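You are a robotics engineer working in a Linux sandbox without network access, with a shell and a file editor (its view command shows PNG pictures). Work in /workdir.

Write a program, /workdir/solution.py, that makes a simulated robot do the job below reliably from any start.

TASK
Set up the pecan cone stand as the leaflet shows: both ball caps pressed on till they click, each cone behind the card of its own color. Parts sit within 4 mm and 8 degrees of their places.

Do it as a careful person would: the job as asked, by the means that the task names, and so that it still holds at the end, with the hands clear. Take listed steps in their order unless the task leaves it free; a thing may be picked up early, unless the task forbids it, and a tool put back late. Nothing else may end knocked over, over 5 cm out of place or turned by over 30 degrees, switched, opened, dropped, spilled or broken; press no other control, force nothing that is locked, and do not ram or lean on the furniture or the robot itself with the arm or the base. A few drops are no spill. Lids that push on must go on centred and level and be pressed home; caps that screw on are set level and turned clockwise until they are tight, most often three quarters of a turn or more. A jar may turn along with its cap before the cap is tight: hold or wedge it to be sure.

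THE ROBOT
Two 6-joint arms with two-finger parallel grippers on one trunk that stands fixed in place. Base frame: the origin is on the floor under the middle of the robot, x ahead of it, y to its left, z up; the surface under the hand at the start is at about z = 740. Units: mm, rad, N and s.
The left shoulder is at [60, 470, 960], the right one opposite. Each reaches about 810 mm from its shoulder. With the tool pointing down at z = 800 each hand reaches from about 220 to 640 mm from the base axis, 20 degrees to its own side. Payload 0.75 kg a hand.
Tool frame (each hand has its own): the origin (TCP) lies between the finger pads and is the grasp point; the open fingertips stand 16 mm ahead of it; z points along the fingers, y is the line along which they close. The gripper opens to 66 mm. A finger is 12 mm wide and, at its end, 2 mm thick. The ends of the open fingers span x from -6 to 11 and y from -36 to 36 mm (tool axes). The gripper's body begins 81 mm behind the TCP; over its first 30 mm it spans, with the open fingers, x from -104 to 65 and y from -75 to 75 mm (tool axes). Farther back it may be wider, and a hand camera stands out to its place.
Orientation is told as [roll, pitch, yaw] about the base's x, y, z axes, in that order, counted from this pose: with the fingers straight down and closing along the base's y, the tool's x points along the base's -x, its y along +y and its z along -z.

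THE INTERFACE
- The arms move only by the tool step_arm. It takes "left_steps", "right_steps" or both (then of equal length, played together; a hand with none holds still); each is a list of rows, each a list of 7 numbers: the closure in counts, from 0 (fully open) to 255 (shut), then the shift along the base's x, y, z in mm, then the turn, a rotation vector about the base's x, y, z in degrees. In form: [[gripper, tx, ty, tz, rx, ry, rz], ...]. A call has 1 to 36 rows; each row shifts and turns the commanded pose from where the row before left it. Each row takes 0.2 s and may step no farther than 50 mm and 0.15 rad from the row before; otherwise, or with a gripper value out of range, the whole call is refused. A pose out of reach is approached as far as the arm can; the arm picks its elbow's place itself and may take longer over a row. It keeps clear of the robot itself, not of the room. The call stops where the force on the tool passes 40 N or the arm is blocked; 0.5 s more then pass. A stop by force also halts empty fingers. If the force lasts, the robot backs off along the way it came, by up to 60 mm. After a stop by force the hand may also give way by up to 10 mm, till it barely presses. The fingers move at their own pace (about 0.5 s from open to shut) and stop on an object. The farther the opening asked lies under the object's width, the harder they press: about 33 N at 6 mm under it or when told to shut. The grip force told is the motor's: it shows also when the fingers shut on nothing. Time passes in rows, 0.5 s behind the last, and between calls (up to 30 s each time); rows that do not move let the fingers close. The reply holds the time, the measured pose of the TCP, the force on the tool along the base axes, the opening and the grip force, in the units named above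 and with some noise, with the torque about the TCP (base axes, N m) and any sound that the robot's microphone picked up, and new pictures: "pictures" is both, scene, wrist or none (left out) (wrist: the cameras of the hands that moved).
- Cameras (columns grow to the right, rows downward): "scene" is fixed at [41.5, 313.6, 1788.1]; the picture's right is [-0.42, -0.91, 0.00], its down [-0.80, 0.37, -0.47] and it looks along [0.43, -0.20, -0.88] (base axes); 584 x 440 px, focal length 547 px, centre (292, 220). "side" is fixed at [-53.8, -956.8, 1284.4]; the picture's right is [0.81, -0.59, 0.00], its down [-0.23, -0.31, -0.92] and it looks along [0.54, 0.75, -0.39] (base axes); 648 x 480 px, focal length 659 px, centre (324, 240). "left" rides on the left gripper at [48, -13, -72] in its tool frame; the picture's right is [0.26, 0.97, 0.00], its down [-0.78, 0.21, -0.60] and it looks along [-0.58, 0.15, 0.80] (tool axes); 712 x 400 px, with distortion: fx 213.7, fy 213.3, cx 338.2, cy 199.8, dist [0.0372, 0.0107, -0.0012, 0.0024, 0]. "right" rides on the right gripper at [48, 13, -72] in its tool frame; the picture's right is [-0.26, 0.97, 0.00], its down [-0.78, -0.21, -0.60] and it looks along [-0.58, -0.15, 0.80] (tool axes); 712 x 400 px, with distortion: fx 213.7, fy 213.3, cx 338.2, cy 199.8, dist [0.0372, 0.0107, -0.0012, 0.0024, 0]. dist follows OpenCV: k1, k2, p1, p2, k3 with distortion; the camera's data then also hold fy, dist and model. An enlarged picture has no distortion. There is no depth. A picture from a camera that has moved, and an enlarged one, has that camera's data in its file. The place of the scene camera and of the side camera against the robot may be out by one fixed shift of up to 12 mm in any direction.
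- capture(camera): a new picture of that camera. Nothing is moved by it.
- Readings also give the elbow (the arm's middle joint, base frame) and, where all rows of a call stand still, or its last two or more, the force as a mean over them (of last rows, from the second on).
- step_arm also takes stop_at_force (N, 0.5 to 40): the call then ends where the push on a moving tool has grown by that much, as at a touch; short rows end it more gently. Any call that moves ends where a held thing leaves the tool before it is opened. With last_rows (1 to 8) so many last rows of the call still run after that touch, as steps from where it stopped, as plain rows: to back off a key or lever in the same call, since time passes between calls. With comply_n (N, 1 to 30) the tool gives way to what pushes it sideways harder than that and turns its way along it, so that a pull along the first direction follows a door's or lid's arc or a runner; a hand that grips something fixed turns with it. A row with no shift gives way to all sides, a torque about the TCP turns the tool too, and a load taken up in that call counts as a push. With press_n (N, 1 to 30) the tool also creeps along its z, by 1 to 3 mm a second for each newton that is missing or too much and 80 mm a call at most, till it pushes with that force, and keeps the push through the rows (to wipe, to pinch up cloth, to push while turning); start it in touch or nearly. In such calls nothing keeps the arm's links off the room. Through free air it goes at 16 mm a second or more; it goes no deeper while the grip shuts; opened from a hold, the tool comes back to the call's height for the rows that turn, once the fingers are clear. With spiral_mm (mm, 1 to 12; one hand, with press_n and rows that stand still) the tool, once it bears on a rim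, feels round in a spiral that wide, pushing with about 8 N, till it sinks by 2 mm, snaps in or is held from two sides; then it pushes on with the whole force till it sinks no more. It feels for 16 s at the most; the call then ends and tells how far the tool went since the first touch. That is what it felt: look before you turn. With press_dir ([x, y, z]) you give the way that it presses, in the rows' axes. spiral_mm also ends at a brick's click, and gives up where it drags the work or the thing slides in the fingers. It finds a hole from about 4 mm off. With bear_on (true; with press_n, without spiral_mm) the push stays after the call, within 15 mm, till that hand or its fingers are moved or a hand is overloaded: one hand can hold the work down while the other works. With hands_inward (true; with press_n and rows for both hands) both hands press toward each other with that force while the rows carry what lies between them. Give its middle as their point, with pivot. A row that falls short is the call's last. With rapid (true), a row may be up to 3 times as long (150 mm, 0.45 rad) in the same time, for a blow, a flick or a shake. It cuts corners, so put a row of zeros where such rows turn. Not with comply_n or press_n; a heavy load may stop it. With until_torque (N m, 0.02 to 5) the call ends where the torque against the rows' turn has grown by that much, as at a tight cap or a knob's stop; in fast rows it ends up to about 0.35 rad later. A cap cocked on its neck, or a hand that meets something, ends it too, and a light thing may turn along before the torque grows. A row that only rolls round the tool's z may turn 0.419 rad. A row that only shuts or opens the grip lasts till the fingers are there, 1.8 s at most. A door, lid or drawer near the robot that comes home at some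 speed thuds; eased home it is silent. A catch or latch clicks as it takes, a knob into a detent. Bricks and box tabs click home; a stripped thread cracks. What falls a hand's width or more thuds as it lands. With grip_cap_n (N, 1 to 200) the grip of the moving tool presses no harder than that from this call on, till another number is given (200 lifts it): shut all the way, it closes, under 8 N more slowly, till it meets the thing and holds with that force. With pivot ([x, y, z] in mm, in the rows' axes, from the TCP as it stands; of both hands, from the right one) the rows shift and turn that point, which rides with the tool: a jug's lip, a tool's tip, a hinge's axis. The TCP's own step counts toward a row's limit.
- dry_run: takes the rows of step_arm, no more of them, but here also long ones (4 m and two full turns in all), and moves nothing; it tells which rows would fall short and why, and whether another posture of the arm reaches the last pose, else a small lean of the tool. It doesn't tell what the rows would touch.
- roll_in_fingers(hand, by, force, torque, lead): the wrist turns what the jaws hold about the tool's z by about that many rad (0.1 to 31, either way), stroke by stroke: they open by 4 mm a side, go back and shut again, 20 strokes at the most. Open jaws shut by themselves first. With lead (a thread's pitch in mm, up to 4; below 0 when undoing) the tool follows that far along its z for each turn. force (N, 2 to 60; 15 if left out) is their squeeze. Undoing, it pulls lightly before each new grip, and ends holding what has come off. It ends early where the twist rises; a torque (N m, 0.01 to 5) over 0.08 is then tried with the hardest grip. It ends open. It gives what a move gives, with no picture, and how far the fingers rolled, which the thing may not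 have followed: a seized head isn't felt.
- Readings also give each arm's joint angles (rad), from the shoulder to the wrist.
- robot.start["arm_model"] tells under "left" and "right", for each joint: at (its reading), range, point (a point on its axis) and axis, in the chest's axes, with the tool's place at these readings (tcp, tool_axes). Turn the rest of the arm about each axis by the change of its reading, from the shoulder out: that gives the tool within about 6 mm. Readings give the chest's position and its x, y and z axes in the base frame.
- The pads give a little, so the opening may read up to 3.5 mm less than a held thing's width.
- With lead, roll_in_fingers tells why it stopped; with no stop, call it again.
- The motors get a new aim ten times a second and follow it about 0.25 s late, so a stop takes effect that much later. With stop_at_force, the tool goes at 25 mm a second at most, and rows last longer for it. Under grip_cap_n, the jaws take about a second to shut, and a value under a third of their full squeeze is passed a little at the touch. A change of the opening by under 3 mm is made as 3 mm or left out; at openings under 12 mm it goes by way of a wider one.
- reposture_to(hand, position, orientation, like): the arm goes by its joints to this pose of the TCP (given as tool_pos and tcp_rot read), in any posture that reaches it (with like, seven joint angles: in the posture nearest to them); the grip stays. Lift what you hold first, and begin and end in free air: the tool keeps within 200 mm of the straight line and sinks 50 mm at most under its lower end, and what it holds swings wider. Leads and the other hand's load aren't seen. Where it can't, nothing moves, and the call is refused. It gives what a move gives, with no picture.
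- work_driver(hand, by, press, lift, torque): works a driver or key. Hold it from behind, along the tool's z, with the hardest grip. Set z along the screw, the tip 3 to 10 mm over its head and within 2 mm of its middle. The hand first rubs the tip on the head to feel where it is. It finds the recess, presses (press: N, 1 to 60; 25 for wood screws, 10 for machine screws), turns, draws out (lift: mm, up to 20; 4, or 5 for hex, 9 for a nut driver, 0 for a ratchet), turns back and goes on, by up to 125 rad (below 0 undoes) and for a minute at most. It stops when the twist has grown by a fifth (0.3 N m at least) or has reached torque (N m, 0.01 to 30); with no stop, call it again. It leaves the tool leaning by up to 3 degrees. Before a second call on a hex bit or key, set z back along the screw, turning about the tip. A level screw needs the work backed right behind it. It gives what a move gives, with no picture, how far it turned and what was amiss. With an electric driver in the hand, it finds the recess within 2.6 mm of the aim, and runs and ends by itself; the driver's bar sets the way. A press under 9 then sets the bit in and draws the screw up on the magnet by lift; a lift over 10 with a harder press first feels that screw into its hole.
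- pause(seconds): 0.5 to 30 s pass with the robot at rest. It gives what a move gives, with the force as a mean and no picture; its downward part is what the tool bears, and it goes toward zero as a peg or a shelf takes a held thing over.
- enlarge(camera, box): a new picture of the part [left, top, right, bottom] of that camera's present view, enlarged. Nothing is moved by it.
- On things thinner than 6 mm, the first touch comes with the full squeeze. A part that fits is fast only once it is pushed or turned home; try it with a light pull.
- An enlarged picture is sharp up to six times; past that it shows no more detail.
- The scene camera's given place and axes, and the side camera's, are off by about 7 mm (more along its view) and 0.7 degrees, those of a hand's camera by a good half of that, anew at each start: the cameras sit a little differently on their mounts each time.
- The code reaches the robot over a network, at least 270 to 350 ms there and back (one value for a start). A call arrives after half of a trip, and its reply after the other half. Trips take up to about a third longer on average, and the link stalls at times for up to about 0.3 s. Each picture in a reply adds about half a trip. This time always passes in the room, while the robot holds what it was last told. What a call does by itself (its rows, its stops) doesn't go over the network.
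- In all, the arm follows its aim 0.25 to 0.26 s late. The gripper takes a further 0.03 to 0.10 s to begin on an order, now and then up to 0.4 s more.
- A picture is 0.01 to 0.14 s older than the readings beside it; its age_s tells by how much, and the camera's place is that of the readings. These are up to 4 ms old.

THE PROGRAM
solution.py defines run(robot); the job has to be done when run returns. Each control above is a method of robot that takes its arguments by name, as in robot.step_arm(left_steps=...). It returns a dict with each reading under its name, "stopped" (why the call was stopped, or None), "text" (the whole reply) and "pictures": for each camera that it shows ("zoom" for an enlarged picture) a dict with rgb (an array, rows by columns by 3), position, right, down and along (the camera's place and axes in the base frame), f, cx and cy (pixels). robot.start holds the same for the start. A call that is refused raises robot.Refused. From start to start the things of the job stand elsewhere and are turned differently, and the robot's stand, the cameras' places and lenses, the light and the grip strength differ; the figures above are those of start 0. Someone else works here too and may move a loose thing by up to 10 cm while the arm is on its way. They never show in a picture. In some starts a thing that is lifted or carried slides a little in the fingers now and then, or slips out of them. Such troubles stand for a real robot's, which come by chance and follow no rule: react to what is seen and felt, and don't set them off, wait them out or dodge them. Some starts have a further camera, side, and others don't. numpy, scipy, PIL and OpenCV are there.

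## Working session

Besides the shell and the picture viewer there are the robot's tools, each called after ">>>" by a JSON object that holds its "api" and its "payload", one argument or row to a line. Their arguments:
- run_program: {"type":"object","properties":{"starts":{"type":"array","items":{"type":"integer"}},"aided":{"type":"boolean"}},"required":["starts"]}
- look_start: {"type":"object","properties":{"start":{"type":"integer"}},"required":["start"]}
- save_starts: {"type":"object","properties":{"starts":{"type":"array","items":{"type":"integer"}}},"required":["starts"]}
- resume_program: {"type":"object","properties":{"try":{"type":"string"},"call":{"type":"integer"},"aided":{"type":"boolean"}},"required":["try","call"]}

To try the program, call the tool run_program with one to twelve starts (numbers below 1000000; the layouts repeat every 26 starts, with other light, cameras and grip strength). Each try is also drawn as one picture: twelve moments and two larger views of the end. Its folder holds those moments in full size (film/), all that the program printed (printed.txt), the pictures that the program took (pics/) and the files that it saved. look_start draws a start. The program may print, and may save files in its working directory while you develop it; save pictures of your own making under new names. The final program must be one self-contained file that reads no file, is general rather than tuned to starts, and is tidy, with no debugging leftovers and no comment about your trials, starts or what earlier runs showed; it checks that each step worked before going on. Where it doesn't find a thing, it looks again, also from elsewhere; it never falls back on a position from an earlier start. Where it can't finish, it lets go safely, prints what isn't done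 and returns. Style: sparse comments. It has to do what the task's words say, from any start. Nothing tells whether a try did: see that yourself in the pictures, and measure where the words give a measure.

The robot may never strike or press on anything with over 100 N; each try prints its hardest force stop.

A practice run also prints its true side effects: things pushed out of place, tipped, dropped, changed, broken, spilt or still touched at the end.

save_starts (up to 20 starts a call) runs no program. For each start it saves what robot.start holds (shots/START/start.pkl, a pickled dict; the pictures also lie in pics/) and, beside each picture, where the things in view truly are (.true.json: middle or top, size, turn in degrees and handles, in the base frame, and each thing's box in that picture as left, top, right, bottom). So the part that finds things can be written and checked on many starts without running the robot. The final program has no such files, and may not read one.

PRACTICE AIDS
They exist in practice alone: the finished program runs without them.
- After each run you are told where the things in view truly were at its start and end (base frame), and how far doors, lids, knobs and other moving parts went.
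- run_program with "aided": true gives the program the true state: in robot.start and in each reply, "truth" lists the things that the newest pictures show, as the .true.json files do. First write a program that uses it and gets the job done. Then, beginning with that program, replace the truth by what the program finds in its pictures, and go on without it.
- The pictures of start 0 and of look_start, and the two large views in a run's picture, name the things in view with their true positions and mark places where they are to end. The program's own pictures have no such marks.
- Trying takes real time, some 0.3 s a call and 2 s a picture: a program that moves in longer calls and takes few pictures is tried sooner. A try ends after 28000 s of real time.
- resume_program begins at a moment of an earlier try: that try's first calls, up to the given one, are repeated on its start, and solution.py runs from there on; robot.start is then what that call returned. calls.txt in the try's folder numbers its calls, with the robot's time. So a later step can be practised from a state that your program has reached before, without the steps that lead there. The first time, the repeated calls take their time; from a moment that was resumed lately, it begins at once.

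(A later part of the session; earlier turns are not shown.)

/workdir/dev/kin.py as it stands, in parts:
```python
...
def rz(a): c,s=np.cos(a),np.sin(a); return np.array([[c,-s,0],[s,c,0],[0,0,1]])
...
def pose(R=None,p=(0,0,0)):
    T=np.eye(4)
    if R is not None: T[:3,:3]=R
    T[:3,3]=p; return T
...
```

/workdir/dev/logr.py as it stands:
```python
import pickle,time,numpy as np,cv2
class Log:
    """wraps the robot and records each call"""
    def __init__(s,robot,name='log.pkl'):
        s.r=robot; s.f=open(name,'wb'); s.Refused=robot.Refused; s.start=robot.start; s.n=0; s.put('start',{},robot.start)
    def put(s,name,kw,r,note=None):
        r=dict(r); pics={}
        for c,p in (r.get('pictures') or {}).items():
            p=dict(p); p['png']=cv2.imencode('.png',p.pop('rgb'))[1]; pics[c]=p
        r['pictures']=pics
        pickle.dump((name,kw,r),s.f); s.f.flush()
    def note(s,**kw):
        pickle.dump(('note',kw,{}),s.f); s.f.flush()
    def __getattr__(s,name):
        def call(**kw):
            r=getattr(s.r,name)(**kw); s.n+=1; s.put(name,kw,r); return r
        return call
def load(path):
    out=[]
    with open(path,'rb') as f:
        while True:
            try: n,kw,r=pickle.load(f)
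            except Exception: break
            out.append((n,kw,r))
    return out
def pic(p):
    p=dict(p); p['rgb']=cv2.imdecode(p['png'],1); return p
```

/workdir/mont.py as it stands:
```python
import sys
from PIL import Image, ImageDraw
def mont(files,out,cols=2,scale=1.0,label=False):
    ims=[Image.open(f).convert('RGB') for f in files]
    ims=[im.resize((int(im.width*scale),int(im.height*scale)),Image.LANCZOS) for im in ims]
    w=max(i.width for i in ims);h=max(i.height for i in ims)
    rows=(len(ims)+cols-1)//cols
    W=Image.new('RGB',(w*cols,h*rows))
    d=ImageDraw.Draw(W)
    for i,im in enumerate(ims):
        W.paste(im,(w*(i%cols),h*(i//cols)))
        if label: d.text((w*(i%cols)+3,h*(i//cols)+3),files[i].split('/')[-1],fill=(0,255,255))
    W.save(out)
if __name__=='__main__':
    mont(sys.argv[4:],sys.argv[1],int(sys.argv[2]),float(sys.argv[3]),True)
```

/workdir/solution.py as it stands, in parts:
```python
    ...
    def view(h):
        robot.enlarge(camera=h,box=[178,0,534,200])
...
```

View /tmp/a.png

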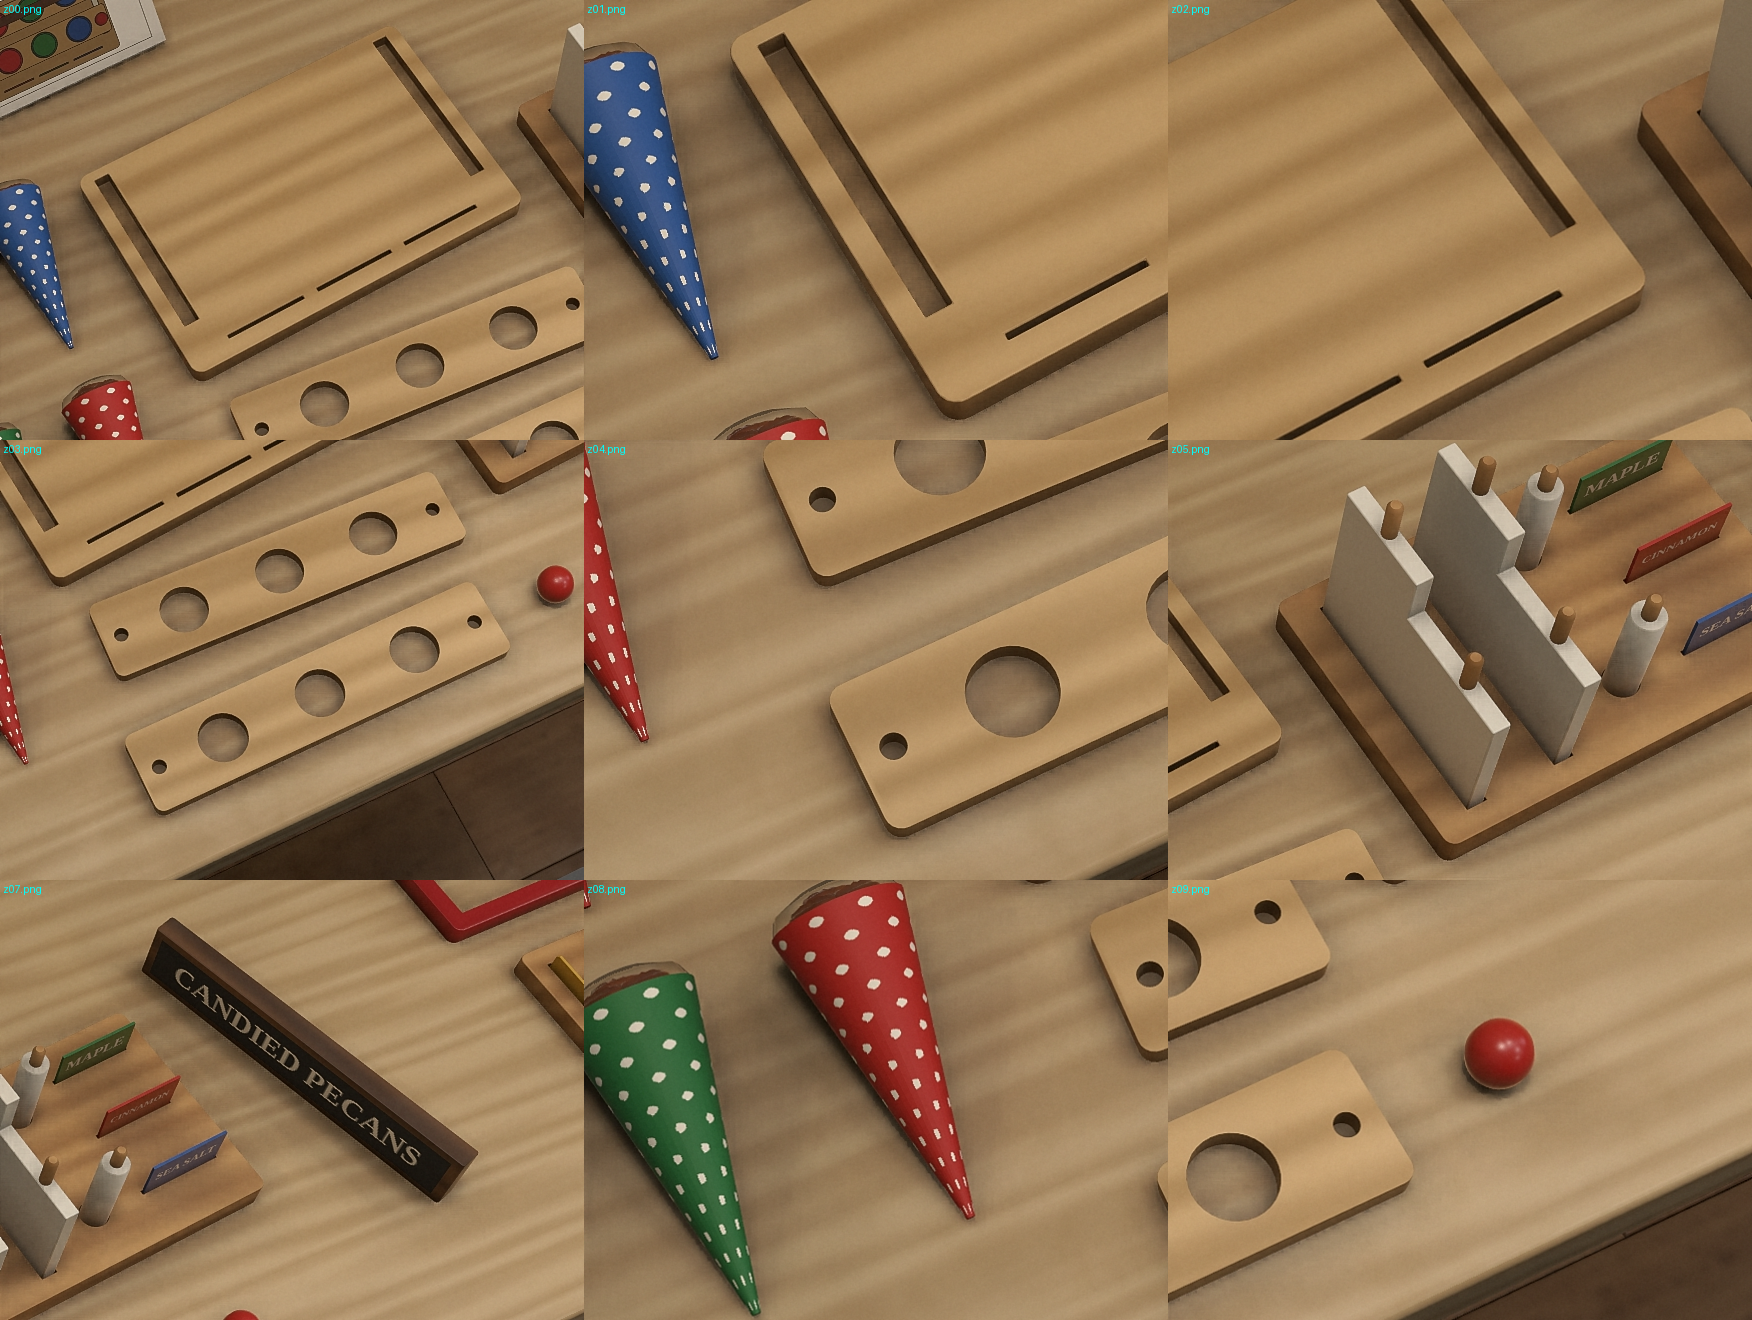

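View /tmp/b.png

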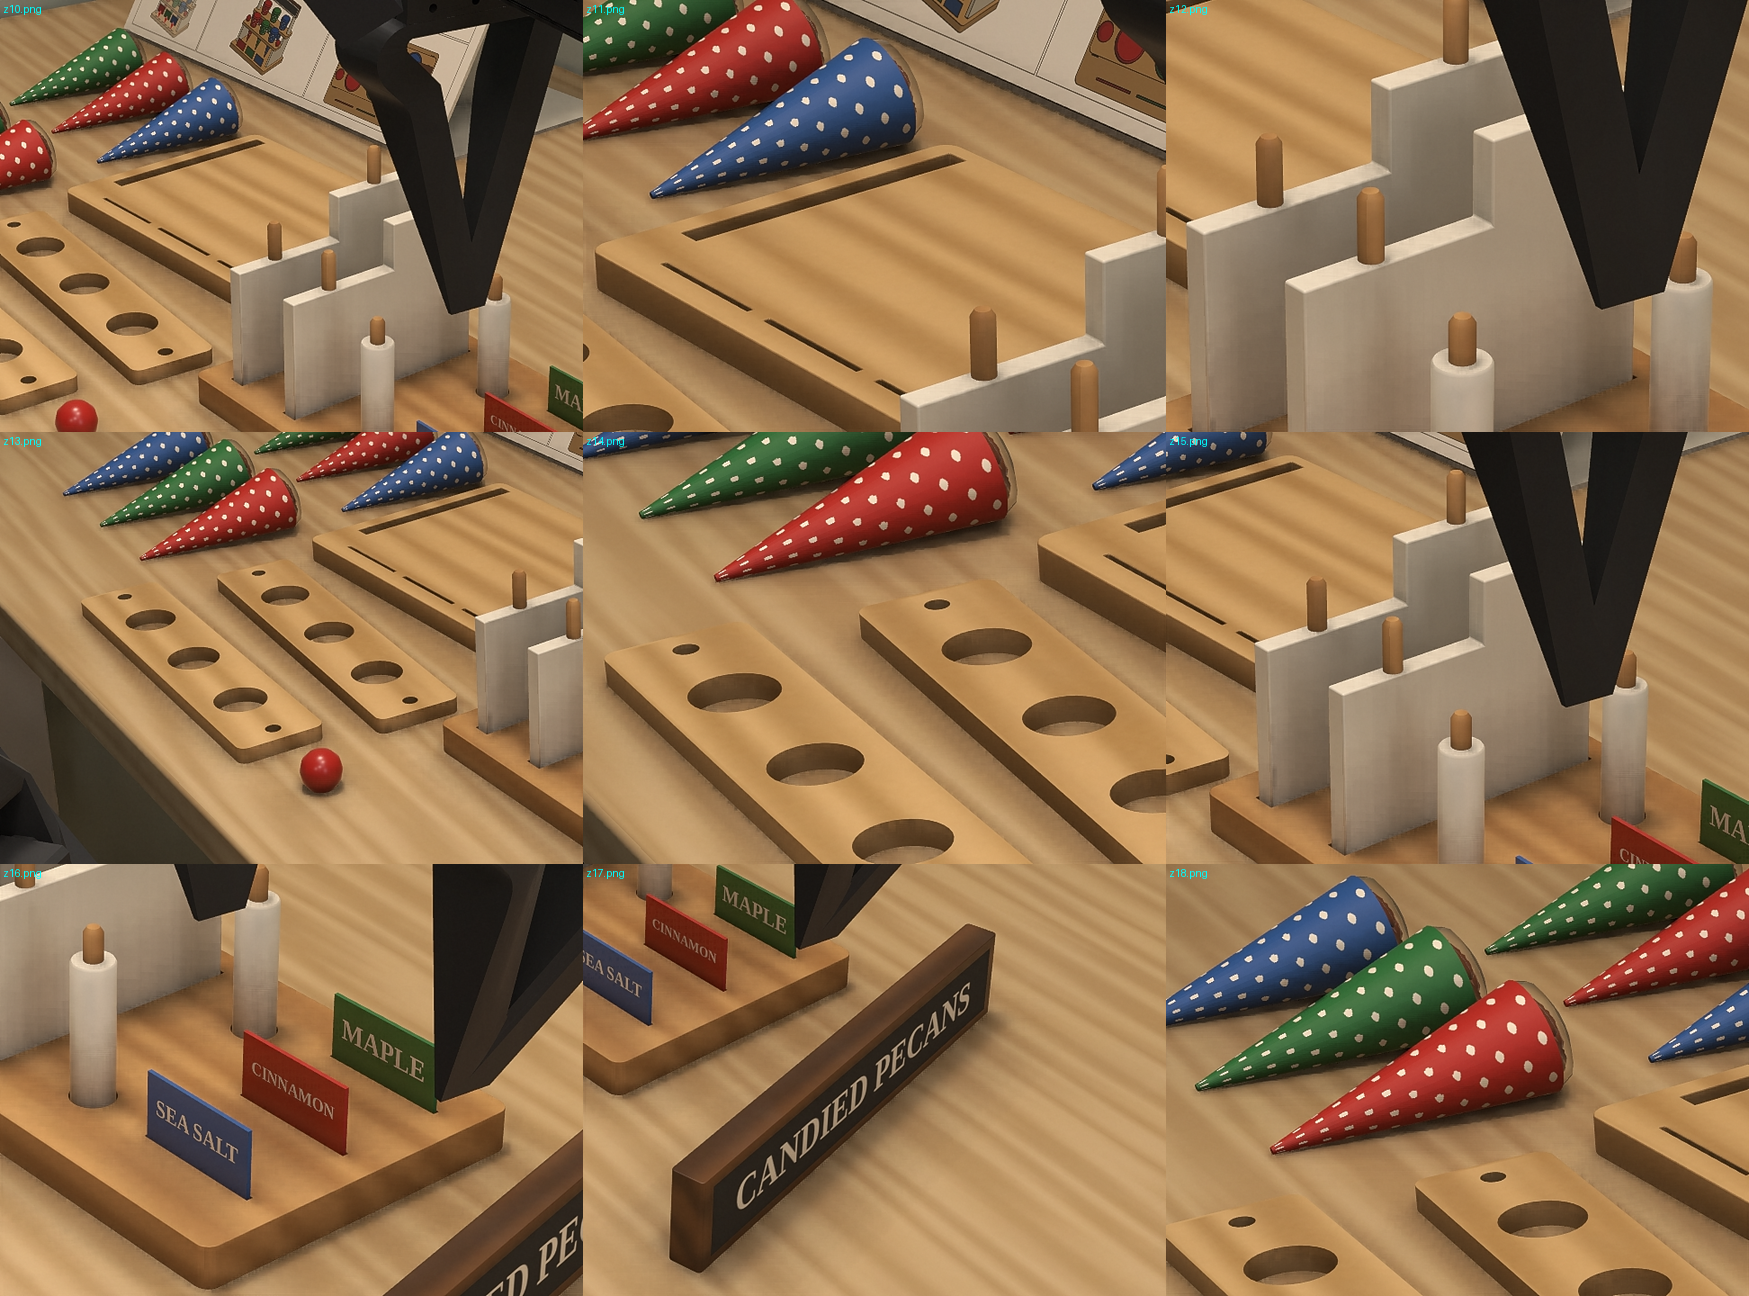

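```bash
cd /workdir
cat > /tmp/t.py <<'E'
import sys; sys.path.insert(0,'/workdir/dev')
from logr import *; from kin import *
from PIL import Image, ImageDraw
L=load('runs/006_start0/log.pkl')
P=[pic(r['pictures']['zoom']) for n,kw,r in L if n=='enlarge']
def rect(p,T,xr,yr,s,name):
    X,Y=np.meshgrid(np.arange(xr[0],xr[1],1/s),np.arange(yr[1],yr[0],-1/s))
    W=np.stack([X,Y,0*X],-1)@T[:3,:3].T+T[:3,3]-p['position']
    z=W@p['along']; u=p['cx']+p['f']*(W@p['right'])/z-.5; v=p['cy']+p['f']*(W@p['down'])/z-.5
    im=Image.fromarray(cv2.remap(p['rgb'],u.astype('f4'),v.astype('f4'),cv2.INTER_CUBIC)); d=ImageDraw.Draw(im)
    for x in range(int(np.ceil(xr[0]/20))*20,xr[1],20):
        for y in range(int(np.ceil(yr[0]/20))*20,yr[1],20):
            a,b=(x-xr[0])*s,(yr[1]-y)*s; d.ellipse([a-1,b-1,a+1,b+1],fill=(0,255,255))
            if x%40==0 and y%40==0: d.text((a+2,b),f'{x},{y}',fill=(0,255,255))
    im.save(name)
rect(P[0],pose(rz(np.radians(-85)),[592,70,756]),(-150,150),(-110,110),2.8,'/tmp/r0.png')
rect(P[3],pose(rz(np.radians(-90)),[355,70,750]),(-150,150),(-110,110),2.8,'/tmp/r1.png')
L4=load('runs/006_start0/log.pkl')
import json
def fromfile(f):
    p={k:np.array(v) for k,v in json.load(open(f+'.json')).items()}; p['rgb']=np.array(Image.open(f+'.png').convert('RGB')); return p
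rect(fromfile('runs/004_start0/pics/006_zoom'),pose(rz(np.radians(-86)),[513,-173,756]),(-100,200),(-110,110),2.8,'/tmp/r2.png')
R=rz(np.radians(-86))@np.array([[0,1,0],[0,0,1],[1,0,0]]).T
rect(fromfile('runs/004_start0/pics/007_zoom'),pose(R,np.array([513,-173,746])+R[:,2]*5),(-100,100),(-6,140),4.2,'/tmp/r3.png')
E
python3 /tmp/t.py; python3 mont.py /tmp/a.png 2 1 /tmp/r[0-3].png
```

```text
(no output)
```

View /tmp/a.png

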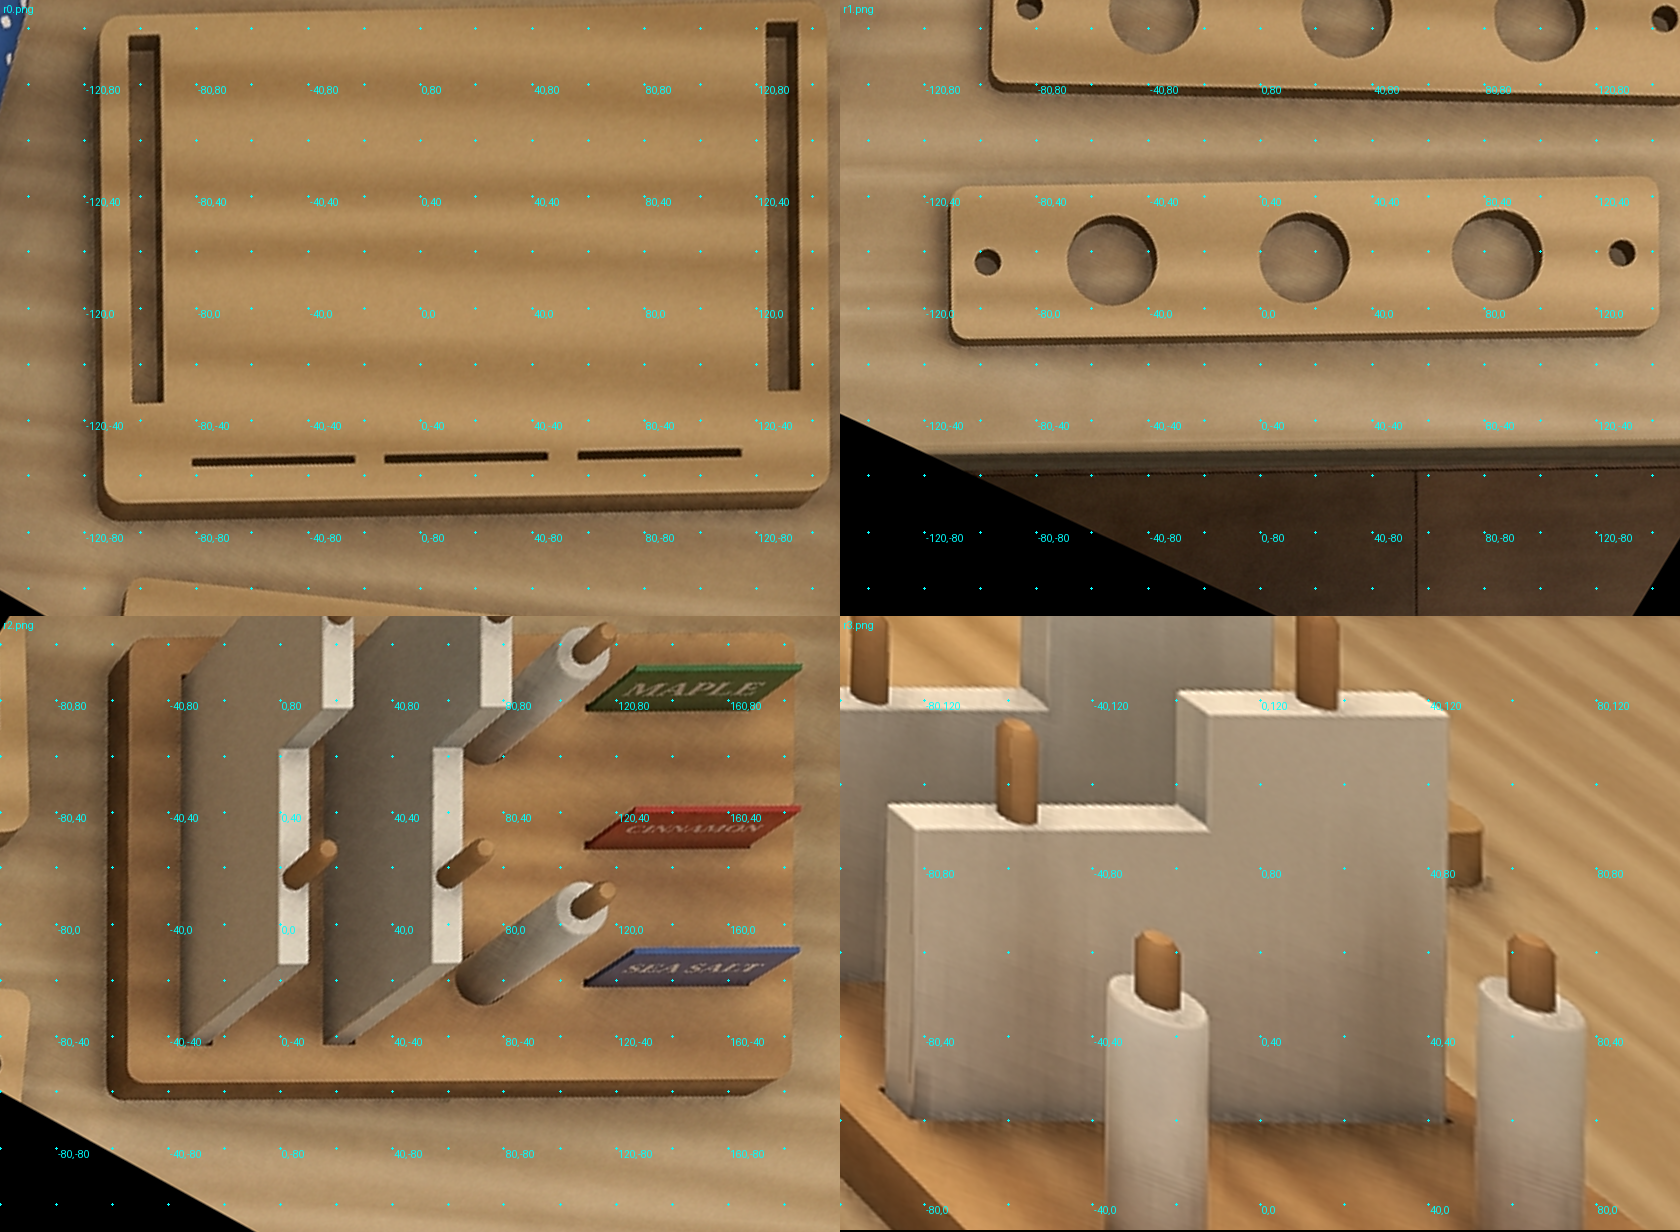

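```bash
mkdir -p /workdir/src; cd /workdir; cat > src/a_geom.py <<'E'
import cv2
import numpy as np
from scipy.spatial import ConvexHull
from scipy.spatial.transform import Rotation

# ---------------------------------------------------------------- geometry

X, Y, Z = np.eye(3)
DOWN = np.diag([-1.0, 1.0, -1.0])
rad, deg, norm = np.radians, np.degrees, np.linalg.norm


def rx(a):
    c, s = np.cos(a), np.sin(a)
    return np.array([[1, 0, 0], [0, c, -s], [0, s, c]])


def ry(a):
    c, s = np.cos(a), np.sin(a)
    return np.array([[c, 0, s], [0, 1, 0], [-s, 0, c]])


def rz(a):
    c, s = np.cos(a), np.sin(a)
    return np.array([[c, -s, 0], [s, c, 0], [0, 0, 1]])


def rot(v):
    return cv2.Rodrigues(np.asarray(v, float))[0]


def rotvec(R):
    return Rotation.from_matrix(R).as_rotvec()


def pose(R=None, p=(0, 0, 0)):
    T = np.eye(4)
    if R is not None:
        T[:3, :3] = R
    T[:3, 3] = p
    return T


def at(x=0.0, y=0.0, z=0.0, yaw=0.0):
    return pose(rz(yaw), (x, y, z))


def inv(T):
    return pose(T[:3, :3].T, -T[:3, :3].T @ T[:3, 3])


def apply(T, P):
    return np.asarray(P) @ T[:3, :3].T + T[:3, 3]


def unit(v):
    return v / np.maximum(norm(v, axis=-1, keepdims=True), 1e-12)


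def wrap(a):
    return (a + np.pi) % (2 * np.pi) - np.pi


def yaw_of(T):
    return np.arctan2(T[1, 0] - T[0, 1], T[0, 0] + T[1, 1])


def tilt_of(T):
    return np.arccos(np.clip(T[2, 2], -1, 1))


def twist(xi, pivot):
    """The motion that turns by xi[3:] about pivot and shifts by xi[:3]."""
    R = rot(xi[3:])
    return pose(R, pivot + xi[:3] - R @ pivot)


def untwist(M, pivot):
    return np.r_[apply(M, pivot) - pivot, rotvec(M[:3, :3])]


def between(A, B, t):
    R = rot(t * rotvec(B[:3, :3] @ A[:3, :3].T)) @ A[:3, :3]
    return pose(R, A[:3, 3] + t * (B[:3, 3] - A[:3, 3]))


def turn_onto(a, b):
    axis = np.cross(a, b)
    return rot(unit(axis) * np.arctan2(norm(axis), a @ b))
E
cat > src/b_shape.py <<'E'


# ---------------------------------------------------------------- shapes

class Shape:
    """A rigid thing: sampled edges for the cameras, convex solids for hiding and collisions."""

    def __init__(self):
        # edge columns: point, tangent, normal of face one and of face two, spacing, face one is brighter
        self.edges = np.zeros((0, 14))
        # outline columns: point on the axis, radius, slope, spacing
        self.outlines = np.zeros((0, 6))
        self.balls, self.solids, self.corners = [], [], []
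        self.names, self.onames = [], []

    def add(self, P, t, n1, n2, gap, bright, name=''):
        rows = np.zeros((len(P), 14))
        rows[:, 0:3], rows[:, 3:6], rows[:, 6:9], rows[:, 9:12] = P, t, n1, n2
        rows[:, 12], rows[:, 13] = gap, bright
        self.edges = np.vstack([self.edges, rows])
        self.names += [name] * len(P)

    def line(self, a, b, n1, n2, bright=False, gap=1.5, name=''):
        a, b = np.array(a, float), np.array(b, float)
        n = max(1, round(norm(b - a) / gap - 0.1))
        self.add(a + np.outer((np.arange(n) + 0.5) / n, b - a), unit(b - a), n1, n2, gap, bright, name)

    def ring(self, centre, r, wall, face=Z, bright=False, name=''):
        n = max(16, round(r * 4 / 8) * 8)
        a = (np.arange(n) + 0.5) * 2 * np.pi / n
        out = np.c_[np.cos(a), np.sin(a), 0 * a]
        self.add(centre + r * out, np.cross(Z, out), face, wall * out, 2 * np.pi * r / n, bright, name)

    def rim(self, x, y, z, dx, dy, wall, corner=0.0, name=''):
        """The edges of a level rectangle; its walls face out (1) or in (-1)."""
        for n, t, half, length in ((X, Y, dx, dy), (-X, Y, dx, dy), (Y, X, dy, dx), (-Y, X, dy, dx)):
            mid = np.array([x, y, z]) + n * half / 2
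            if length > 5:
                reach = t * (length / 2 - corner)
                self.line(mid - reach, mid + reach, Z, wall * n, True, name=name + str(n.astype(int)[:2]))

    def prism(self, outline, thick, frame, name=''):
        """The edges of a counter-clockwise outline drawn out along the z of frame."""
        P = np.c_[outline, np.zeros(len(outline))] @ frame.T
        ez = frame[:, 2]
        sides = np.cross(unit(np.roll(P, -1, 0) - P), ez)
        for i, (a, b) in enumerate(zip(P, np.roll(P, -1, 0))):
            for s in (1, -1):
                self.line(a + s * ez * thick / 2, b + s * ez * thick / 2, sides[i], s * ez, name=f'{name}s{i}{s:+d}')
            if thick > 5:
                self.line(a - ez * thick / 2, a + ez * thick / 2, sides[i], sides[i - 1], name=f'{name}c{i}')

    def solid(self, points):
        points = np.array(points, float)
        self.solids.append(np.unique(ConvexHull(points).equations.round(5), axis=0))
        self.corners.append(points)

    def box(self, xs, ys, zs):
        self.solid([(x, y, z) for x in xs for y in ys for z in zs])

    def turned(self, x, y, z0, r0, z1, r1, name=''):
        """An upright cylinder or cone."""
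        n = round((z1 - z0) / 1.5 - 0.1)
        t = (np.arange(n) + 0.5) / n
        one = np.ones(n)
        rows = np.c_[x * one, y * one, z0 + t * (z1 - z0), r0 + t * (r1 - r0), one * (r1 - r0) / (z1 - z0), 1.5 * one]
        self.outlines = np.vstack([self.outlines, rows])
        self.onames += [name] * n
        a = np.arange(10) * np.pi / 5
        self.solid([(x + r * np.cos(b), y + r * np.sin(b), z) for z, r in ((z0, r0), (z1, r1)) for b in a])

    def peg(self, x, y, z0, z1, name=''):
        self.turned(x, y, z0, 4.0, z1 - 2, 4.0, name)
        self.ring(np.array([x, y, z1]), 2.4, 1, name=name + 'top')

    def seen_from(self, eye):
        """Edge points facing eye: points, tangents, directions into face one, spacings, polarities."""
        E = self.edges
        ray = unit(eye - E[:, :3])
        one, two = (ray * E[:, 6:9]).sum(1), (ray * E[:, 9:12]).sum(1)
        into = np.cross(E[:, 3:6], E[:, 6:9])
        into *= -np.sign((into * E[:, 9:12]).sum(1))[:, None]
        keep = (np.maximum(one, two) > 0.05) & (np.minimum(abs(one), abs(two) + E[:, 13]) > 0.04)
        parts = [np.c_[E[:, :6], into, E[:, 12], E[:, 13] * (one > 0.1), np.arange(len(E))][keep]]
        O = self.outlines
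        if len(O):
            d = eye - O[:, :3]
            cos = (O[:, 3] + O[:, 4] * d[:, 2]) / np.maximum(np.hypot(d[:, 0], d[:, 1]), 1e-6)
            for s in (1, -1):
                a = np.arctan2(d[:, 1], d[:, 0]) + s * np.arccos(np.clip(cos, -1, 1))
                out = np.c_[np.cos(a), np.sin(a), 0 * a]
                rows = np.c_[O[:, :3] + out * O[:, 3:4], unit(Z + out * O[:, 4:5]), -out, O[:, 5], 0 * a, len(E) + np.arange(len(O))]
                parts.append(rows[abs(cos) < 0.9])
        for centre, r in self.balls:
            d = norm(eye - centre)
            w = (eye - centre) / d
            u = unit(np.cross(w, X + 0.31 * Y))
            a = np.arange(48)[:, None] * np.pi / 24
            out = np.cos(a) * u + np.sin(a) * np.cross(w, u)
            P = centre + w * r * r / d + out * r * np.sqrt(max(1 - (r / d) ** 2, 0))
            parts.append(np.c_[P, np.cross(w, out), -out, np.full(48, r * np.pi / 24), np.zeros(48), -np.ones(48)])
        return np.vstack(parts)

    def bound(self):
        P = np.vstack(self.corners)
        self.middle = (P.min(0) + P.max(0)) / 2
        self.radius = norm(P - self.middle, axis=1).max()
        return self


def depth_in(shape, P):
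    """How far the points lie inside the shape; below zero outside."""
    return np.max([-(P @ S[:, :3].T + S[:, 3]).max(1) for S in shape.solids], axis=0)


def hides(shape, eye, P, grow):
    """Which points the shape hides from eye, all in its own frame."""
    d = P - eye
    along = np.clip(d @ (shape.middle - eye) / (d * d).sum(1), 0, 1)
    near = np.flatnonzero(norm(eye + d * along[:, None] - shape.middle, axis=1) < shape.radius + max(grow, 0))
    hidden = np.zeros(len(P), bool)
    if len(near):
        d = d[near]
        end = 1 - 1.0 / norm(d, axis=1)
        for S in shape.solids:
            rate = d @ S[:, :3].T + 1e-9
            t = (grow - S[:, :3] @ eye - S[:, 3]) / rate
            enter = np.where(rate < 0, t, 0).max(1)
            leave = np.where(rate > 0, t, 1).min(1)
            hidden[near] |= (enter < np.minimum(leave, end)) & (enter > 0)
    return hidden
E
cat > src/d_vision.py <<'E'


# ---------------------------------------------------------------- vision

BINS = 16


class Thing:
    def __init__(self, name, shape, T):
        self.name, self.shape, self.T = name, shape, T
        self.solid_only = False

    @property
    def middle(self):
        return apply(self.T, self.shape.middle)


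class View:
    """A picture without distortion; T is the pose of its camera."""

    def __init__(self, picture):
        self.rgb = np.asarray(picture["rgb"])
        self.h, self.w = self.rgb.shape[:2]
        self.f = float(picture["f"])
        self.c = np.array([picture["cx"], picture["cy"]], float) - 0.5
        U, _, V = np.linalg.svd(np.column_stack([picture[k] for k in ("right", "down", "along")]))
        self.T = pose(U @ V, picture["position"])
        self.smooth = cv2.GaussianBlur(self.rgb.astype(np.float32), (0, 0), 0.7)
        self.screens = []
        self.maps = None

    @property
    def eye(self):
        return self.T[:3, 3]

    def project(self, P):
        Q = (P - self.eye) @ self.T[:3, :3]
        depth = np.maximum(Q[..., 2:], 1e-3)
        return self.c + self.f * Q[..., :2] / depth, depth[..., 0]

    def rays(self, uv):
        d = (np.asarray(uv, float) - self.c) / self.f
        return np.concatenate([d, np.ones(d.shape[:-1] + (1,))], -1) @ self.T[:3, :3].T

    def on_level(self, uv, z):
        d = self.rays(uv)
        return self.eye + d * ((z - self.eye[2]) / d[..., 2:])

    def inside(self, uv, margin=3):
        return (uv > margin).all(-1) & (uv < np.array([self.w, self.h]) - 1 - margin).all(-1)

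    def slopes(self, P):
        """How the pixels of points move as the points do."""
        Q = (P - self.eye) @ self.T[:3, :3]
        R = self.T[:3, :3].T
        return (R[None, :2] - (Q[:, :2] / Q[:, 2:])[:, :, None] * R[2]) * (self.f / Q[:, 2])[:, None, None]

    def distances(self):
        """For each direction of brightening, the distance to the nearest such edge; then for either sense."""
        if self.maps is None:
            self.maps = edge_distances(self.smooth)
        return self.maps


def tone(rgb):
    """Brightness and two hues, on scales that don't depend on the light."""
    L = np.log(rgb + 25)
    return np.stack([L.mean(-1), 1.6 * (L[..., 0] - L[..., 1]), 1.6 * (L[..., 2] - L[..., 1])], -1)


def edge_distances(img):
    F = cv2.GaussianBlur(tone(img), (0, 0), 0.8)
    F = F - 0.7 * cv2.GaussianBlur(F, (0, 0), 4)
    gx, gy = (cv2.Sobel(F, cv2.CV_32F, *d, scale=1 / 8) for d in ((1, 0), (0, 1)))
    a = 0.5 * np.arctan2(2 * (gx * gy).sum(-1), (gx * gx - gy * gy).sum(-1))
    g = gx * np.cos(a)[..., None] + gy * np.sin(a)[..., None]
    a = a + np.pi * (g[..., 0] < 0)
    size = norm(g, axis=-1)
    low = max(0.008, 2.2 * np.median(size))
    dx, dy = (np.clip(size * f(a) * 10000, -3e4, 3e4).astype(np.int16) for f in (np.cos, np.sin))
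    found = cv2.Canny(dx, dy, low * 10000, low * 16000, L2gradient=True) > 0
    rows, cols = np.nonzero(found)
    a = a[found]
    maps = np.empty((BINS + BINS // 2,) + found.shape, np.float32)
    for k in range(BINS):
        mask = np.ones(found.shape, np.uint8)
        hit = abs(wrap(a - k * 2 * np.pi / BINS)) < rad(21)
        mask[rows[hit], cols[hit]] = 0
        maps[k] = np.minimum(cv2.distanceTransform(mask, cv2.DIST_L2, 3), 200)
    maps[BINS:] = np.minimum(maps[:BINS // 2], maps[BINS // 2:BINS])
    return maps


class Trace:
    """The edge points of some things that a view should show."""

    def __init__(self, view, things, others=(), pitch=5.0, most=400):
        rows = [np.zeros((0, 12))]
        for i, thing in enumerate(things):
            eye = apply(inv(thing.T), view.eye)
            E = thing.shape.seen_from(eye)
            P = apply(thing.T, E[:, :3])
            uv, depth = view.project(P)
            ahead = view.project(P + E[:, 3:6] @ thing.T[:3, :3].T * E[:, 9:10])[0]
            ok = view.inside(uv) & (depth > 15)
            walked = np.cumsum(np.minimum(norm(ahead - uv, axis=1), pitch) * ok) // pitch
            ok &= np.diff(walked, prepend=0) > 0
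            E, P = E[ok], P[ok]
            ok = ~hides(thing.shape, eye, E[:, :3], -0.4)
            for other in list(things) + list(others) + view.screens:
                if other is not thing:
                    back = inv(other.T)
                    ok &= ~hides(other.shape, apply(back, view.eye), apply(back, P), getattr(other, "blur", 0.2))
            rows.append(np.c_[E[ok, :9], E[ok, 10], np.full(ok.sum(), i), E[ok, 11]])
        rows = np.vstack(rows)
        if len(rows) > most:
            rows = rows[np.linspace(0, len(rows) - 1, most).astype(int)]
        self.view, self.things, self.rows = view, list(things), rows
        self.signed, self.owner = rows[:, 9] > 0, rows[:, 10].astype(int)
        self.update()

    def __len__(self):
        return len(self.rows)

    def update(self):
        T = np.array([t.T for t in self.things])[self.owner]
        turn = lambda v: np.einsum("nij,nj->ni", T[:, :3, :3], v)
        self.P = turn(self.rows[:, :3]) + T[:, :3, 3]
        self.uv, self.depth = self.view.project(self.P)
        self.J = self.view.slopes(self.P)
        self.along = unit(np.einsum("nij,nj->ni", self.J, turn(self.rows[:, 3:6])))
        self.across = self.along[:, ::-1] * [1, -1]
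        into = np.einsum("nij,nj->ni", self.J, turn(self.rows[:, 6:9]))
        self.across *= np.where((into * self.across).sum(1) < 0, -1, 1)[:, None]

    def bins(self):
        k = np.round(np.arctan2(self.across[:, 1], self.across[:, 0]) * BINS / (2 * np.pi)).astype(int)
        return np.where(self.signed, k % BINS, BINS + k % (BINS // 2))

    def motion(self, pivot):
        """Pixel shifts for a twist of the things about pivot."""
        return np.concatenate([self.J, np.cross((self.P - pivot)[:, None], self.J)], 2)

    def measure(self, reach):
        """Offsets to the edges in the picture, across each edge, and how clear these are."""
        half = int(2 * reach) + 3
        s = np.arange(-half, half + 1) * 0.5
        grid = (self.uv[:, None, None] + self.along[:, None, None] * np.array([-1.5, 0, 1.5])[None, :, None, None]
                + self.across[:, None, None] * s[None, None, :, None]).reshape(-1, len(s), 2).astype(np.float32)
        strip = cv2.remap(self.view.smooth, grid, None, cv2.INTER_LINEAR, borderMode=cv2.BORDER_REPLICATE)
        strip = strip.reshape(len(self), 3, len(s), 3).mean(1)
        rise = strip[:, 2:] - strip[:, :-2]
        level = strip.mean(1, keepdims=True) + 25
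        g = rise / level
        g = np.stack([g.mean(-1), 1.6 * (g[..., 0] - g[..., 1]), 1.6 * (g[..., 2] - g[..., 1])], -1)
        size = norm(g, axis=-1)
        size *= ~self.signed[:, None] | (g[..., 0] > 0)
        mid, left, right = size[:, 1:-1], size[:, :-2], size[:, 2:]
        peak = (mid > left) & (mid >= right) & (mid > 0.012)
        s = s[2:-2]
        k = np.argmax(peak * np.sqrt(np.minimum(mid, 0.1)) * np.exp(-0.5 * (s / (0.6 * reach)) ** 2), 1)
        i = np.arange(len(self))
        mid, left, right = mid[i, k], left[i, k], right[i, k]
        offset = s[k] + 0.25 * (right - left) / np.maximum(2 * mid - left - right, 1e-9) * peak[i, k]
        return offset, peak[i, k] * np.minimum(mid / 0.04, 1)

    def support(self):
        """The share of the points that lie on an edge."""
        if not len(self):
            return 0.0
        offset, clear = self.measure(2)
        return float(np.mean((abs(offset) < 1.3) & (clear > 0)))


def spread(shift, turn, R=None):
    """The square root of a twist's covariance: mm and degrees along the axes R."""
    L = np.diag(np.r_[np.ones(3) * shift, np.ones(3) * rad(turn)])
    return L if R is None else np.kron(np.eye(2), R) @ L


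class Freedom:
    """Views or things that may move together by the twist L @ z about pivot, with z of unit spread."""

    def __init__(self, members, L, pivot):
        self.members, self.L, self.pivot = list(members), L, np.array(pivot, float)
        self.start = [m.T.copy() for m in self.members]
        self.z = np.zeros(L.shape[1])

    def set(self, z):
        self.z = np.array(z)
        M = twist(self.L @ self.z, self.pivot)
        for m, T in zip(self.members, self.start):
            m.T = M @ T

    def motion(self, trace):
        moves = np.array([t in self.members for t in trace.things], float)[trace.owner] - (trace.view in self.members)
        return moves[:, None, None] * trace.motion(self.pivot + (self.L @ self.z)[:3]) @ self.L


def refine(traces, freedoms, reaches=(4, 3, 2, 2)):
    """Moves the freedoms till the edges fit; gives the covariance that is left."""
    traces = [t for t in traces if len(t)]
    cuts = np.cumsum([len(f.z) for f in freedoms])
    H = np.eye(cuts[-1])
    for reach in reaches if traces else ():
        J, r, w = [], [], []
        for trace in traces:
            trace.update()
            offset, clear = trace.measure(reach)
            J.append(np.hstack([np.einsum("ni,nij->nj", trace.across, f.motion(trace)) for f in freedoms]))
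            r.append(offset)
            w.append(clear)
        J, r, w = np.vstack(J), np.concatenate(r), np.concatenate(w)
        z = np.concatenate([f.z for f in freedoms])
        step = np.zeros(len(z))
        for scale in (reach * 0.6, reach * 0.4, reach * 0.3):
            weight = w / (1 + ((r - J @ step) / scale) ** 2) ** 2
            H = (J.T * weight) @ J + np.eye(len(z))
            step = np.linalg.solve(H, J.T @ (weight * r) - z)
        for f, part in zip(freedoms, np.split(z + step, cuts[:-1])):
            f.set(part)
    for trace in traces:
        trace.update()
    return np.linalg.inv(H)


def search(traces, freedom, tries=1500):
    """Finds the best fit within the freedom's spread, by a swarm of guesses that narrows down."""
    traces = [t for t in traces if len(t)]
    if not traces:
        return
    rng = np.random.default_rng(1)
    size = len(freedom.z)
    total = sum(len(t) for t in traces)
    sets = []
    for t in traces:
        t.update()
        pick = np.linspace(0, len(t) - 1, max(1, min(len(t), 200 * len(t) // total))).astype(int)
        sets.append((t, pick, t.bins()[pick], np.einsum("ni,nij->nj", t.across, freedom.motion(t))[pick]))
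    J = np.vstack([s[3] for s in sets])
    gain, axes = np.linalg.eigh(J.T @ J / len(J))
    gain = np.sqrt(np.maximum(gain, 1e-12))
    z0 = freedom.z

    def score(zs, width):
        xi = zs @ freedom.L.T
        R = Rotation.from_rotvec(xi[:, 3:]).as_matrix()
        back = inv(twist(freedom.L @ z0, freedom.pivot))
        fit = 0
        for t, pick, bins, _ in sets:
            if t.view in freedom.members:
                camera = back @ t.view.T
                Q = np.einsum("kni,kij->knj", t.P[pick] - freedom.pivot - xi[:, None, :3], R, optimize=True)
            else:
                camera = t.view.T
                Q = (apply(back, t.P[pick]) - freedom.pivot) @ R.transpose(0, 2, 1) + xi[:, None, :3]
            Q = (Q + freedom.pivot - camera[:3, 3]) @ camera[:3, :3]
            uv = (t.view.c + 0.5 + t.view.f * Q[..., :2] / np.maximum(Q[..., 2:], 1)).astype(np.int32)
            u, v = np.clip(uv[..., 0], 0, t.view.w - 1), np.clip(uv[..., 1], 0, t.view.h - 1)
            near = 1 / (1 + (t.view.distances()[bins, v, u] / width) ** 2)
            fit = fit + np.where((u == uv[..., 0]) & (v == uv[..., 1]), near, 0.2).sum(1)
        return fit / len(J) - 0.004 * (zs * zs).sum(1)

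    zs = z0 + rng.normal(size=(2 * tries, size))
    zs[0] = z0
    width = max(gain.max() / 3.5, 2.0)
    while True:
        fit = score(zs, width)
        best = zs[np.argsort(-fit)[:tries // 30]]
        if width < 1.6:
            break
        jitter = rng.normal(size=(tries, size)) * np.minimum(0.6 * width / gain, 0.5) @ axes.T
        zs = np.vstack([best, np.repeat(best, 30, 0)[:tries] + jitter])
        width *= 0.7
    freedom.set(best[0])
E
cat > dev/viz.py <<'E'
import numpy as np, cv2
from PIL import Image
def draw(traces,s=2,meas=True):
    v=traces[0].view
    im=cv2.resize(v.rgb,None,fx=s,fy=s,interpolation=cv2.INTER_CUBIC)
    for t in traces:
        if not len(t): continue
        t.update(); o,c=t.measure(2)
        for p,oo,cc in zip(t.uv,o,c):
            col=(0,255,0) if (abs(oo)<1.3 and cc>0) else (255,0,255)
            cv2.circle(im,tuple(int(round(x*16)) for x in (p+.5)*s-.5),int(16*(1.0 if s<1.5 else 1.3)),col,-1,cv2.LINE_AA,4)
    return im
def sheet(ims,out,cols=2):
    w=max(i.shape[1] for i in ims);h=max(i.shape[0] for i in ims); rows=(len(ims)+cols-1)//cols
    W=np.zeros((h*rows,w*cols,3),np.uint8)
    for i,im in enumerate(ims):
        W[h*(i//cols):h*(i//cols)+im.shape[0],w*(i%cols):w*(i%cols)+im.shape[1]]=im
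        cv2.putText(W,str(i),(w*(i%cols)+4,h*(i//cols)+16),0,0.55,(0,255,255),2)
    Image.fromarray(W).save(out)
E
cat > dev/models0.py <<'E'
D=dict(bl=256,bw=172,slu=112,slv=15,slw=11,sll=129,cv=-72,cu=68,cl=57,cw=3,
 sl=250,sw=54,hr=15.8,hu=68,pu=112,pr=4.5,
 et=10,el=128,lo=80,hi=108,st=7,pf=-37,pb=37,ph=24,
 por=9,poh=70,pop=85,rl=232,rw=158,gl=250,gt=16,gh=44,cdl=56,cdh=40,cdt=2,
 c0=1.5,c1=23.5,cz=112,br=11,bz=10)
def models(D):
    globals().update(D); M={}
    s=M['base']=Shape(); s.rim(0,0,16,bl,bw,1,7,'out'); s.box((-bl/2,bl/2),(-bw/2,bw/2),(0,16))
    for u in (-slu,slu): s.rim(u,slv,16,slw,sll,-1,0,'slot')
    for u in (-cu,0,cu): s.rim(u,cv,16,cl,cw,-1,0,'cslot')
    s=M['shelf']=Shape(); s.rim(0,0,10,sl,sw,1,6,'out'); s.box((-sl/2,sl/2),(-sw/2,sw/2),(0,10))
    for u in (-hu,0,hu): s.ring(np.array([u,0,10]),hr,-1,Z,True,'hole')
    for u in (-pu,pu): s.ring(np.array([u,0,10]),pr,-1,Z,True,'phole')
    s=M['board']=Shape(); s.prism([(-el/2,0),(el/2,0),(el/2,hi),(st,hi),(st,lo),(-el/2,lo)],et,np.array([Y,Z,X]).T)
    s.box((-et/2,et/2),(-el/2,el/2),(0,lo)); s.box((-et/2,et/2),(st,el/2),(0,hi)); s.peg(0,pf,lo,lo+ph,'pf'); s.peg(0,pb,hi,hi+ph,'pb')
    s=M['post']=Shape(); s.turned(0,0,0,por,poh-1,por,'body'); s.ring(np.array([0,0,poh-.3]),por-.3,1,name='top'); s.peg(0,0,poh,pop,'peg')
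    s=M['rack']=Shape(); s.rim(0,0,16,rl,rw,1,6,'out'); s.box((-rl/2,rl/2),(-rw/2,rw/2),(0,16))
    s=M['sign']=Shape(); s.prism([(-gl/2,0),(gl/2,0),(gl/2,gh),(-gl/2,gh)],gt,np.array([X,Z,-Y]).T); s.box((-gl/2,gl/2),(-gt/2,gt/2),(0,gh))
    s=M['card']=Shape(); s.prism([(-cdl/2,0),(cdl/2,0),(cdl/2,cdh),(-cdl/2,cdh)],cdt,np.array([X,Z,-Y]).T); s.box((-cdl/2,cdl/2),(-cdt/2,cdt/2),(0,cdh))
    s=M['cone']=Shape(); s.turned(0,0,0,c0,cz,c1,'side'); s.ring(np.array([0,0,cz]),c1,1,Z,name='rim'); s.edges[:,6:9]=s.edges[:,9:12]; s.ring(np.array([0,0,0]),c0,1,-Z,name='tip')
    s=M['cap']=Shape(); s.balls.append((np.array([0,0,bz]),br)); s.box((-7,7),(-7,7),(3,17))
    for s in M.values(): s.bound()
    return M
E
cat > /tmp/fit0.py <<'E'
import sys,json,time; sys.path.insert(0,'/workdir/dev')
for f in ('src/a_geom.py','src/b_shape.py','src/d_vision.py','dev/models0.py'): exec(open('/workdir/'+f).read())
from logr import load,pic; from viz import *
np.set_printoptions(precision=2,suppress=True,linewidth=160)
def fromfile(f):
    p={k:np.array(v) for k,v in json.load(open(f+'.json')).items()}; p['rgb']=np.array(Image.open(f+'.png').convert('RGB')); return p
L=load('runs/006_start0/log.pkl')
P=[pic(r['pictures']['zoom']) for n,kw,r in L if n=='enlarge']
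M=models(D)
T0=[Thing('base',M['base'],at(592,70,740,rad(-85))),Thing('s1',M['shelf'],at(355,70,740,rad(-90))),Thing('s2',M['shelf'],at(441,55,740,rad(-92))),
 Thing('b1',M['board'],at(510,-123,746,rad(-86))),Thing('b2',M['board'],at(513,-173,746,rad(-86))),Thing('p1',M['post'],at(558,-220,746)),Thing('p2',M['post'],at(474,-225,746)),
 Thing('sign',M['sign'],at(516,-409,740,rad(-164))),Thing('cr',M['card'],at(524,-286,746,rad(-86))),Thing('cg',M['card'],at(572,-283,746,rad(-86))),Thing('cb',M['card'],at(476,-289,746,rad(-86))),
 Thing('rack',M['rack'],at(513,-173,740,rad(-86))@at(50,0,0))]
for x in (455,615):
    for y in (255,331,407): T0.append(Thing('cone',M['cone'],pose(ry(rad(79)),[x-60,y,741.5])))
sc=[View(p) for p in P[:10]]+[View(fromfile('runs/004_start0/pics/006_zoom'))]
sd=[View(P[i]) for i in (11,13,14,17,18)]+[View(fromfile('runs/004_start0/pics/00%d_zoom'%i)) for i in (7,8)]
for V in (sc,sd):
    t0=time.time()
    F=Freedom(V,spread(10,0.7),V[0].eye)
    search([Trace(v,T0) for v in (V[0:1]+V[3:4]+V[-1:] if V is sc else V[-2:])],F); print(time.time()-t0,F.z)
    refine([Trace(v,T0) for v in V],[F]); print(time.time()-t0,F.z)
FS=[Freedom(V,spread(10,0.7),V[0].eye) for V in (sc,sd)]+[Freedom([t],spread([1,1,.01],[.01,.01,.7]) if t.name not in('rack','cb','cone') else spread([5,5,.01],[.01,.01,.7]),t.middle) for t in T0]
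for i in range(3): refine([Trace(v,T0,most=700) for v in sc+sd],FS,(6,4,3,2))
for t in T0: print(t.name,t.T[:3,3],deg(yaw_of(t.T)))
import pickle; pickle.dump(([t.T for t in T0],[v.T for v in sc+sd]),open('/tmp/fit0.pkl','wb'))
if __name__=='__main__': sheet([draw([Trace(v,T0,most=900)],1.4) for v in (sc[0],sc[-1],sd[-1],sd[-2])],'/tmp/a.png')
E
python3 /tmp/fit0.py
```

```text
0.7517986297607422 [-0.71  0.09 -0.31  1.25  0.47 -0.76]
1.124729871749878 [-0.74  0.28 -0.47  1.1   0.42 -0.75]
0.6476790904998779 [ 0.71 -0.07 -0.18 -0.45 -0.29 -0.47]
0.9021000862121582 [ 0.54  0.13  0.09 -0.69 -0.45 -0.51]
base [591.6   70.8  739.99] -84.82134678885969
s1 [354.82  70.56 740.  ] -89.9094788051005
s2 [441.06  55.08 740.  ] -91.9022264249249
b1 [ 509.85 -123.2   746.  ] -86.43342572094252
b2 [ 513.08 -173.29  746.  ] -86.4965739253245
p1 [ 558.16 -220.01  746.  ] -1.493780274054007e-05
p2 [ 474.12 -225.16  746.  ] -1.600841874181199e-05
sign [ 515.66 -409.48  740.  ] -164.03400511410587
cr [ 524.27 -286.19  746.  ] -86.45126601879787
cg [ 572.26 -283.25  746.  ] -86.39355589279891
cb [ 476.23 -289.12  746.  ] -86.39053467773091
rack [ 517.86 -223.37  740.  ] -86.37554410504846
cone [394.92 255.5  741.5 ] -0.19619536809623125
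cone [394.73 331.52 741.5 ] -0.17830181029611208
cone [395.21 407.51 741.5 ] 0.8840776170613396
cone [555.22 255.55 741.5 ] -0.24612956910655373
cone [554.75 331.46 741.5 ] 0.5709902488901006
cone [554.92 407.58 741.5 ] 0.4247317406142405
```

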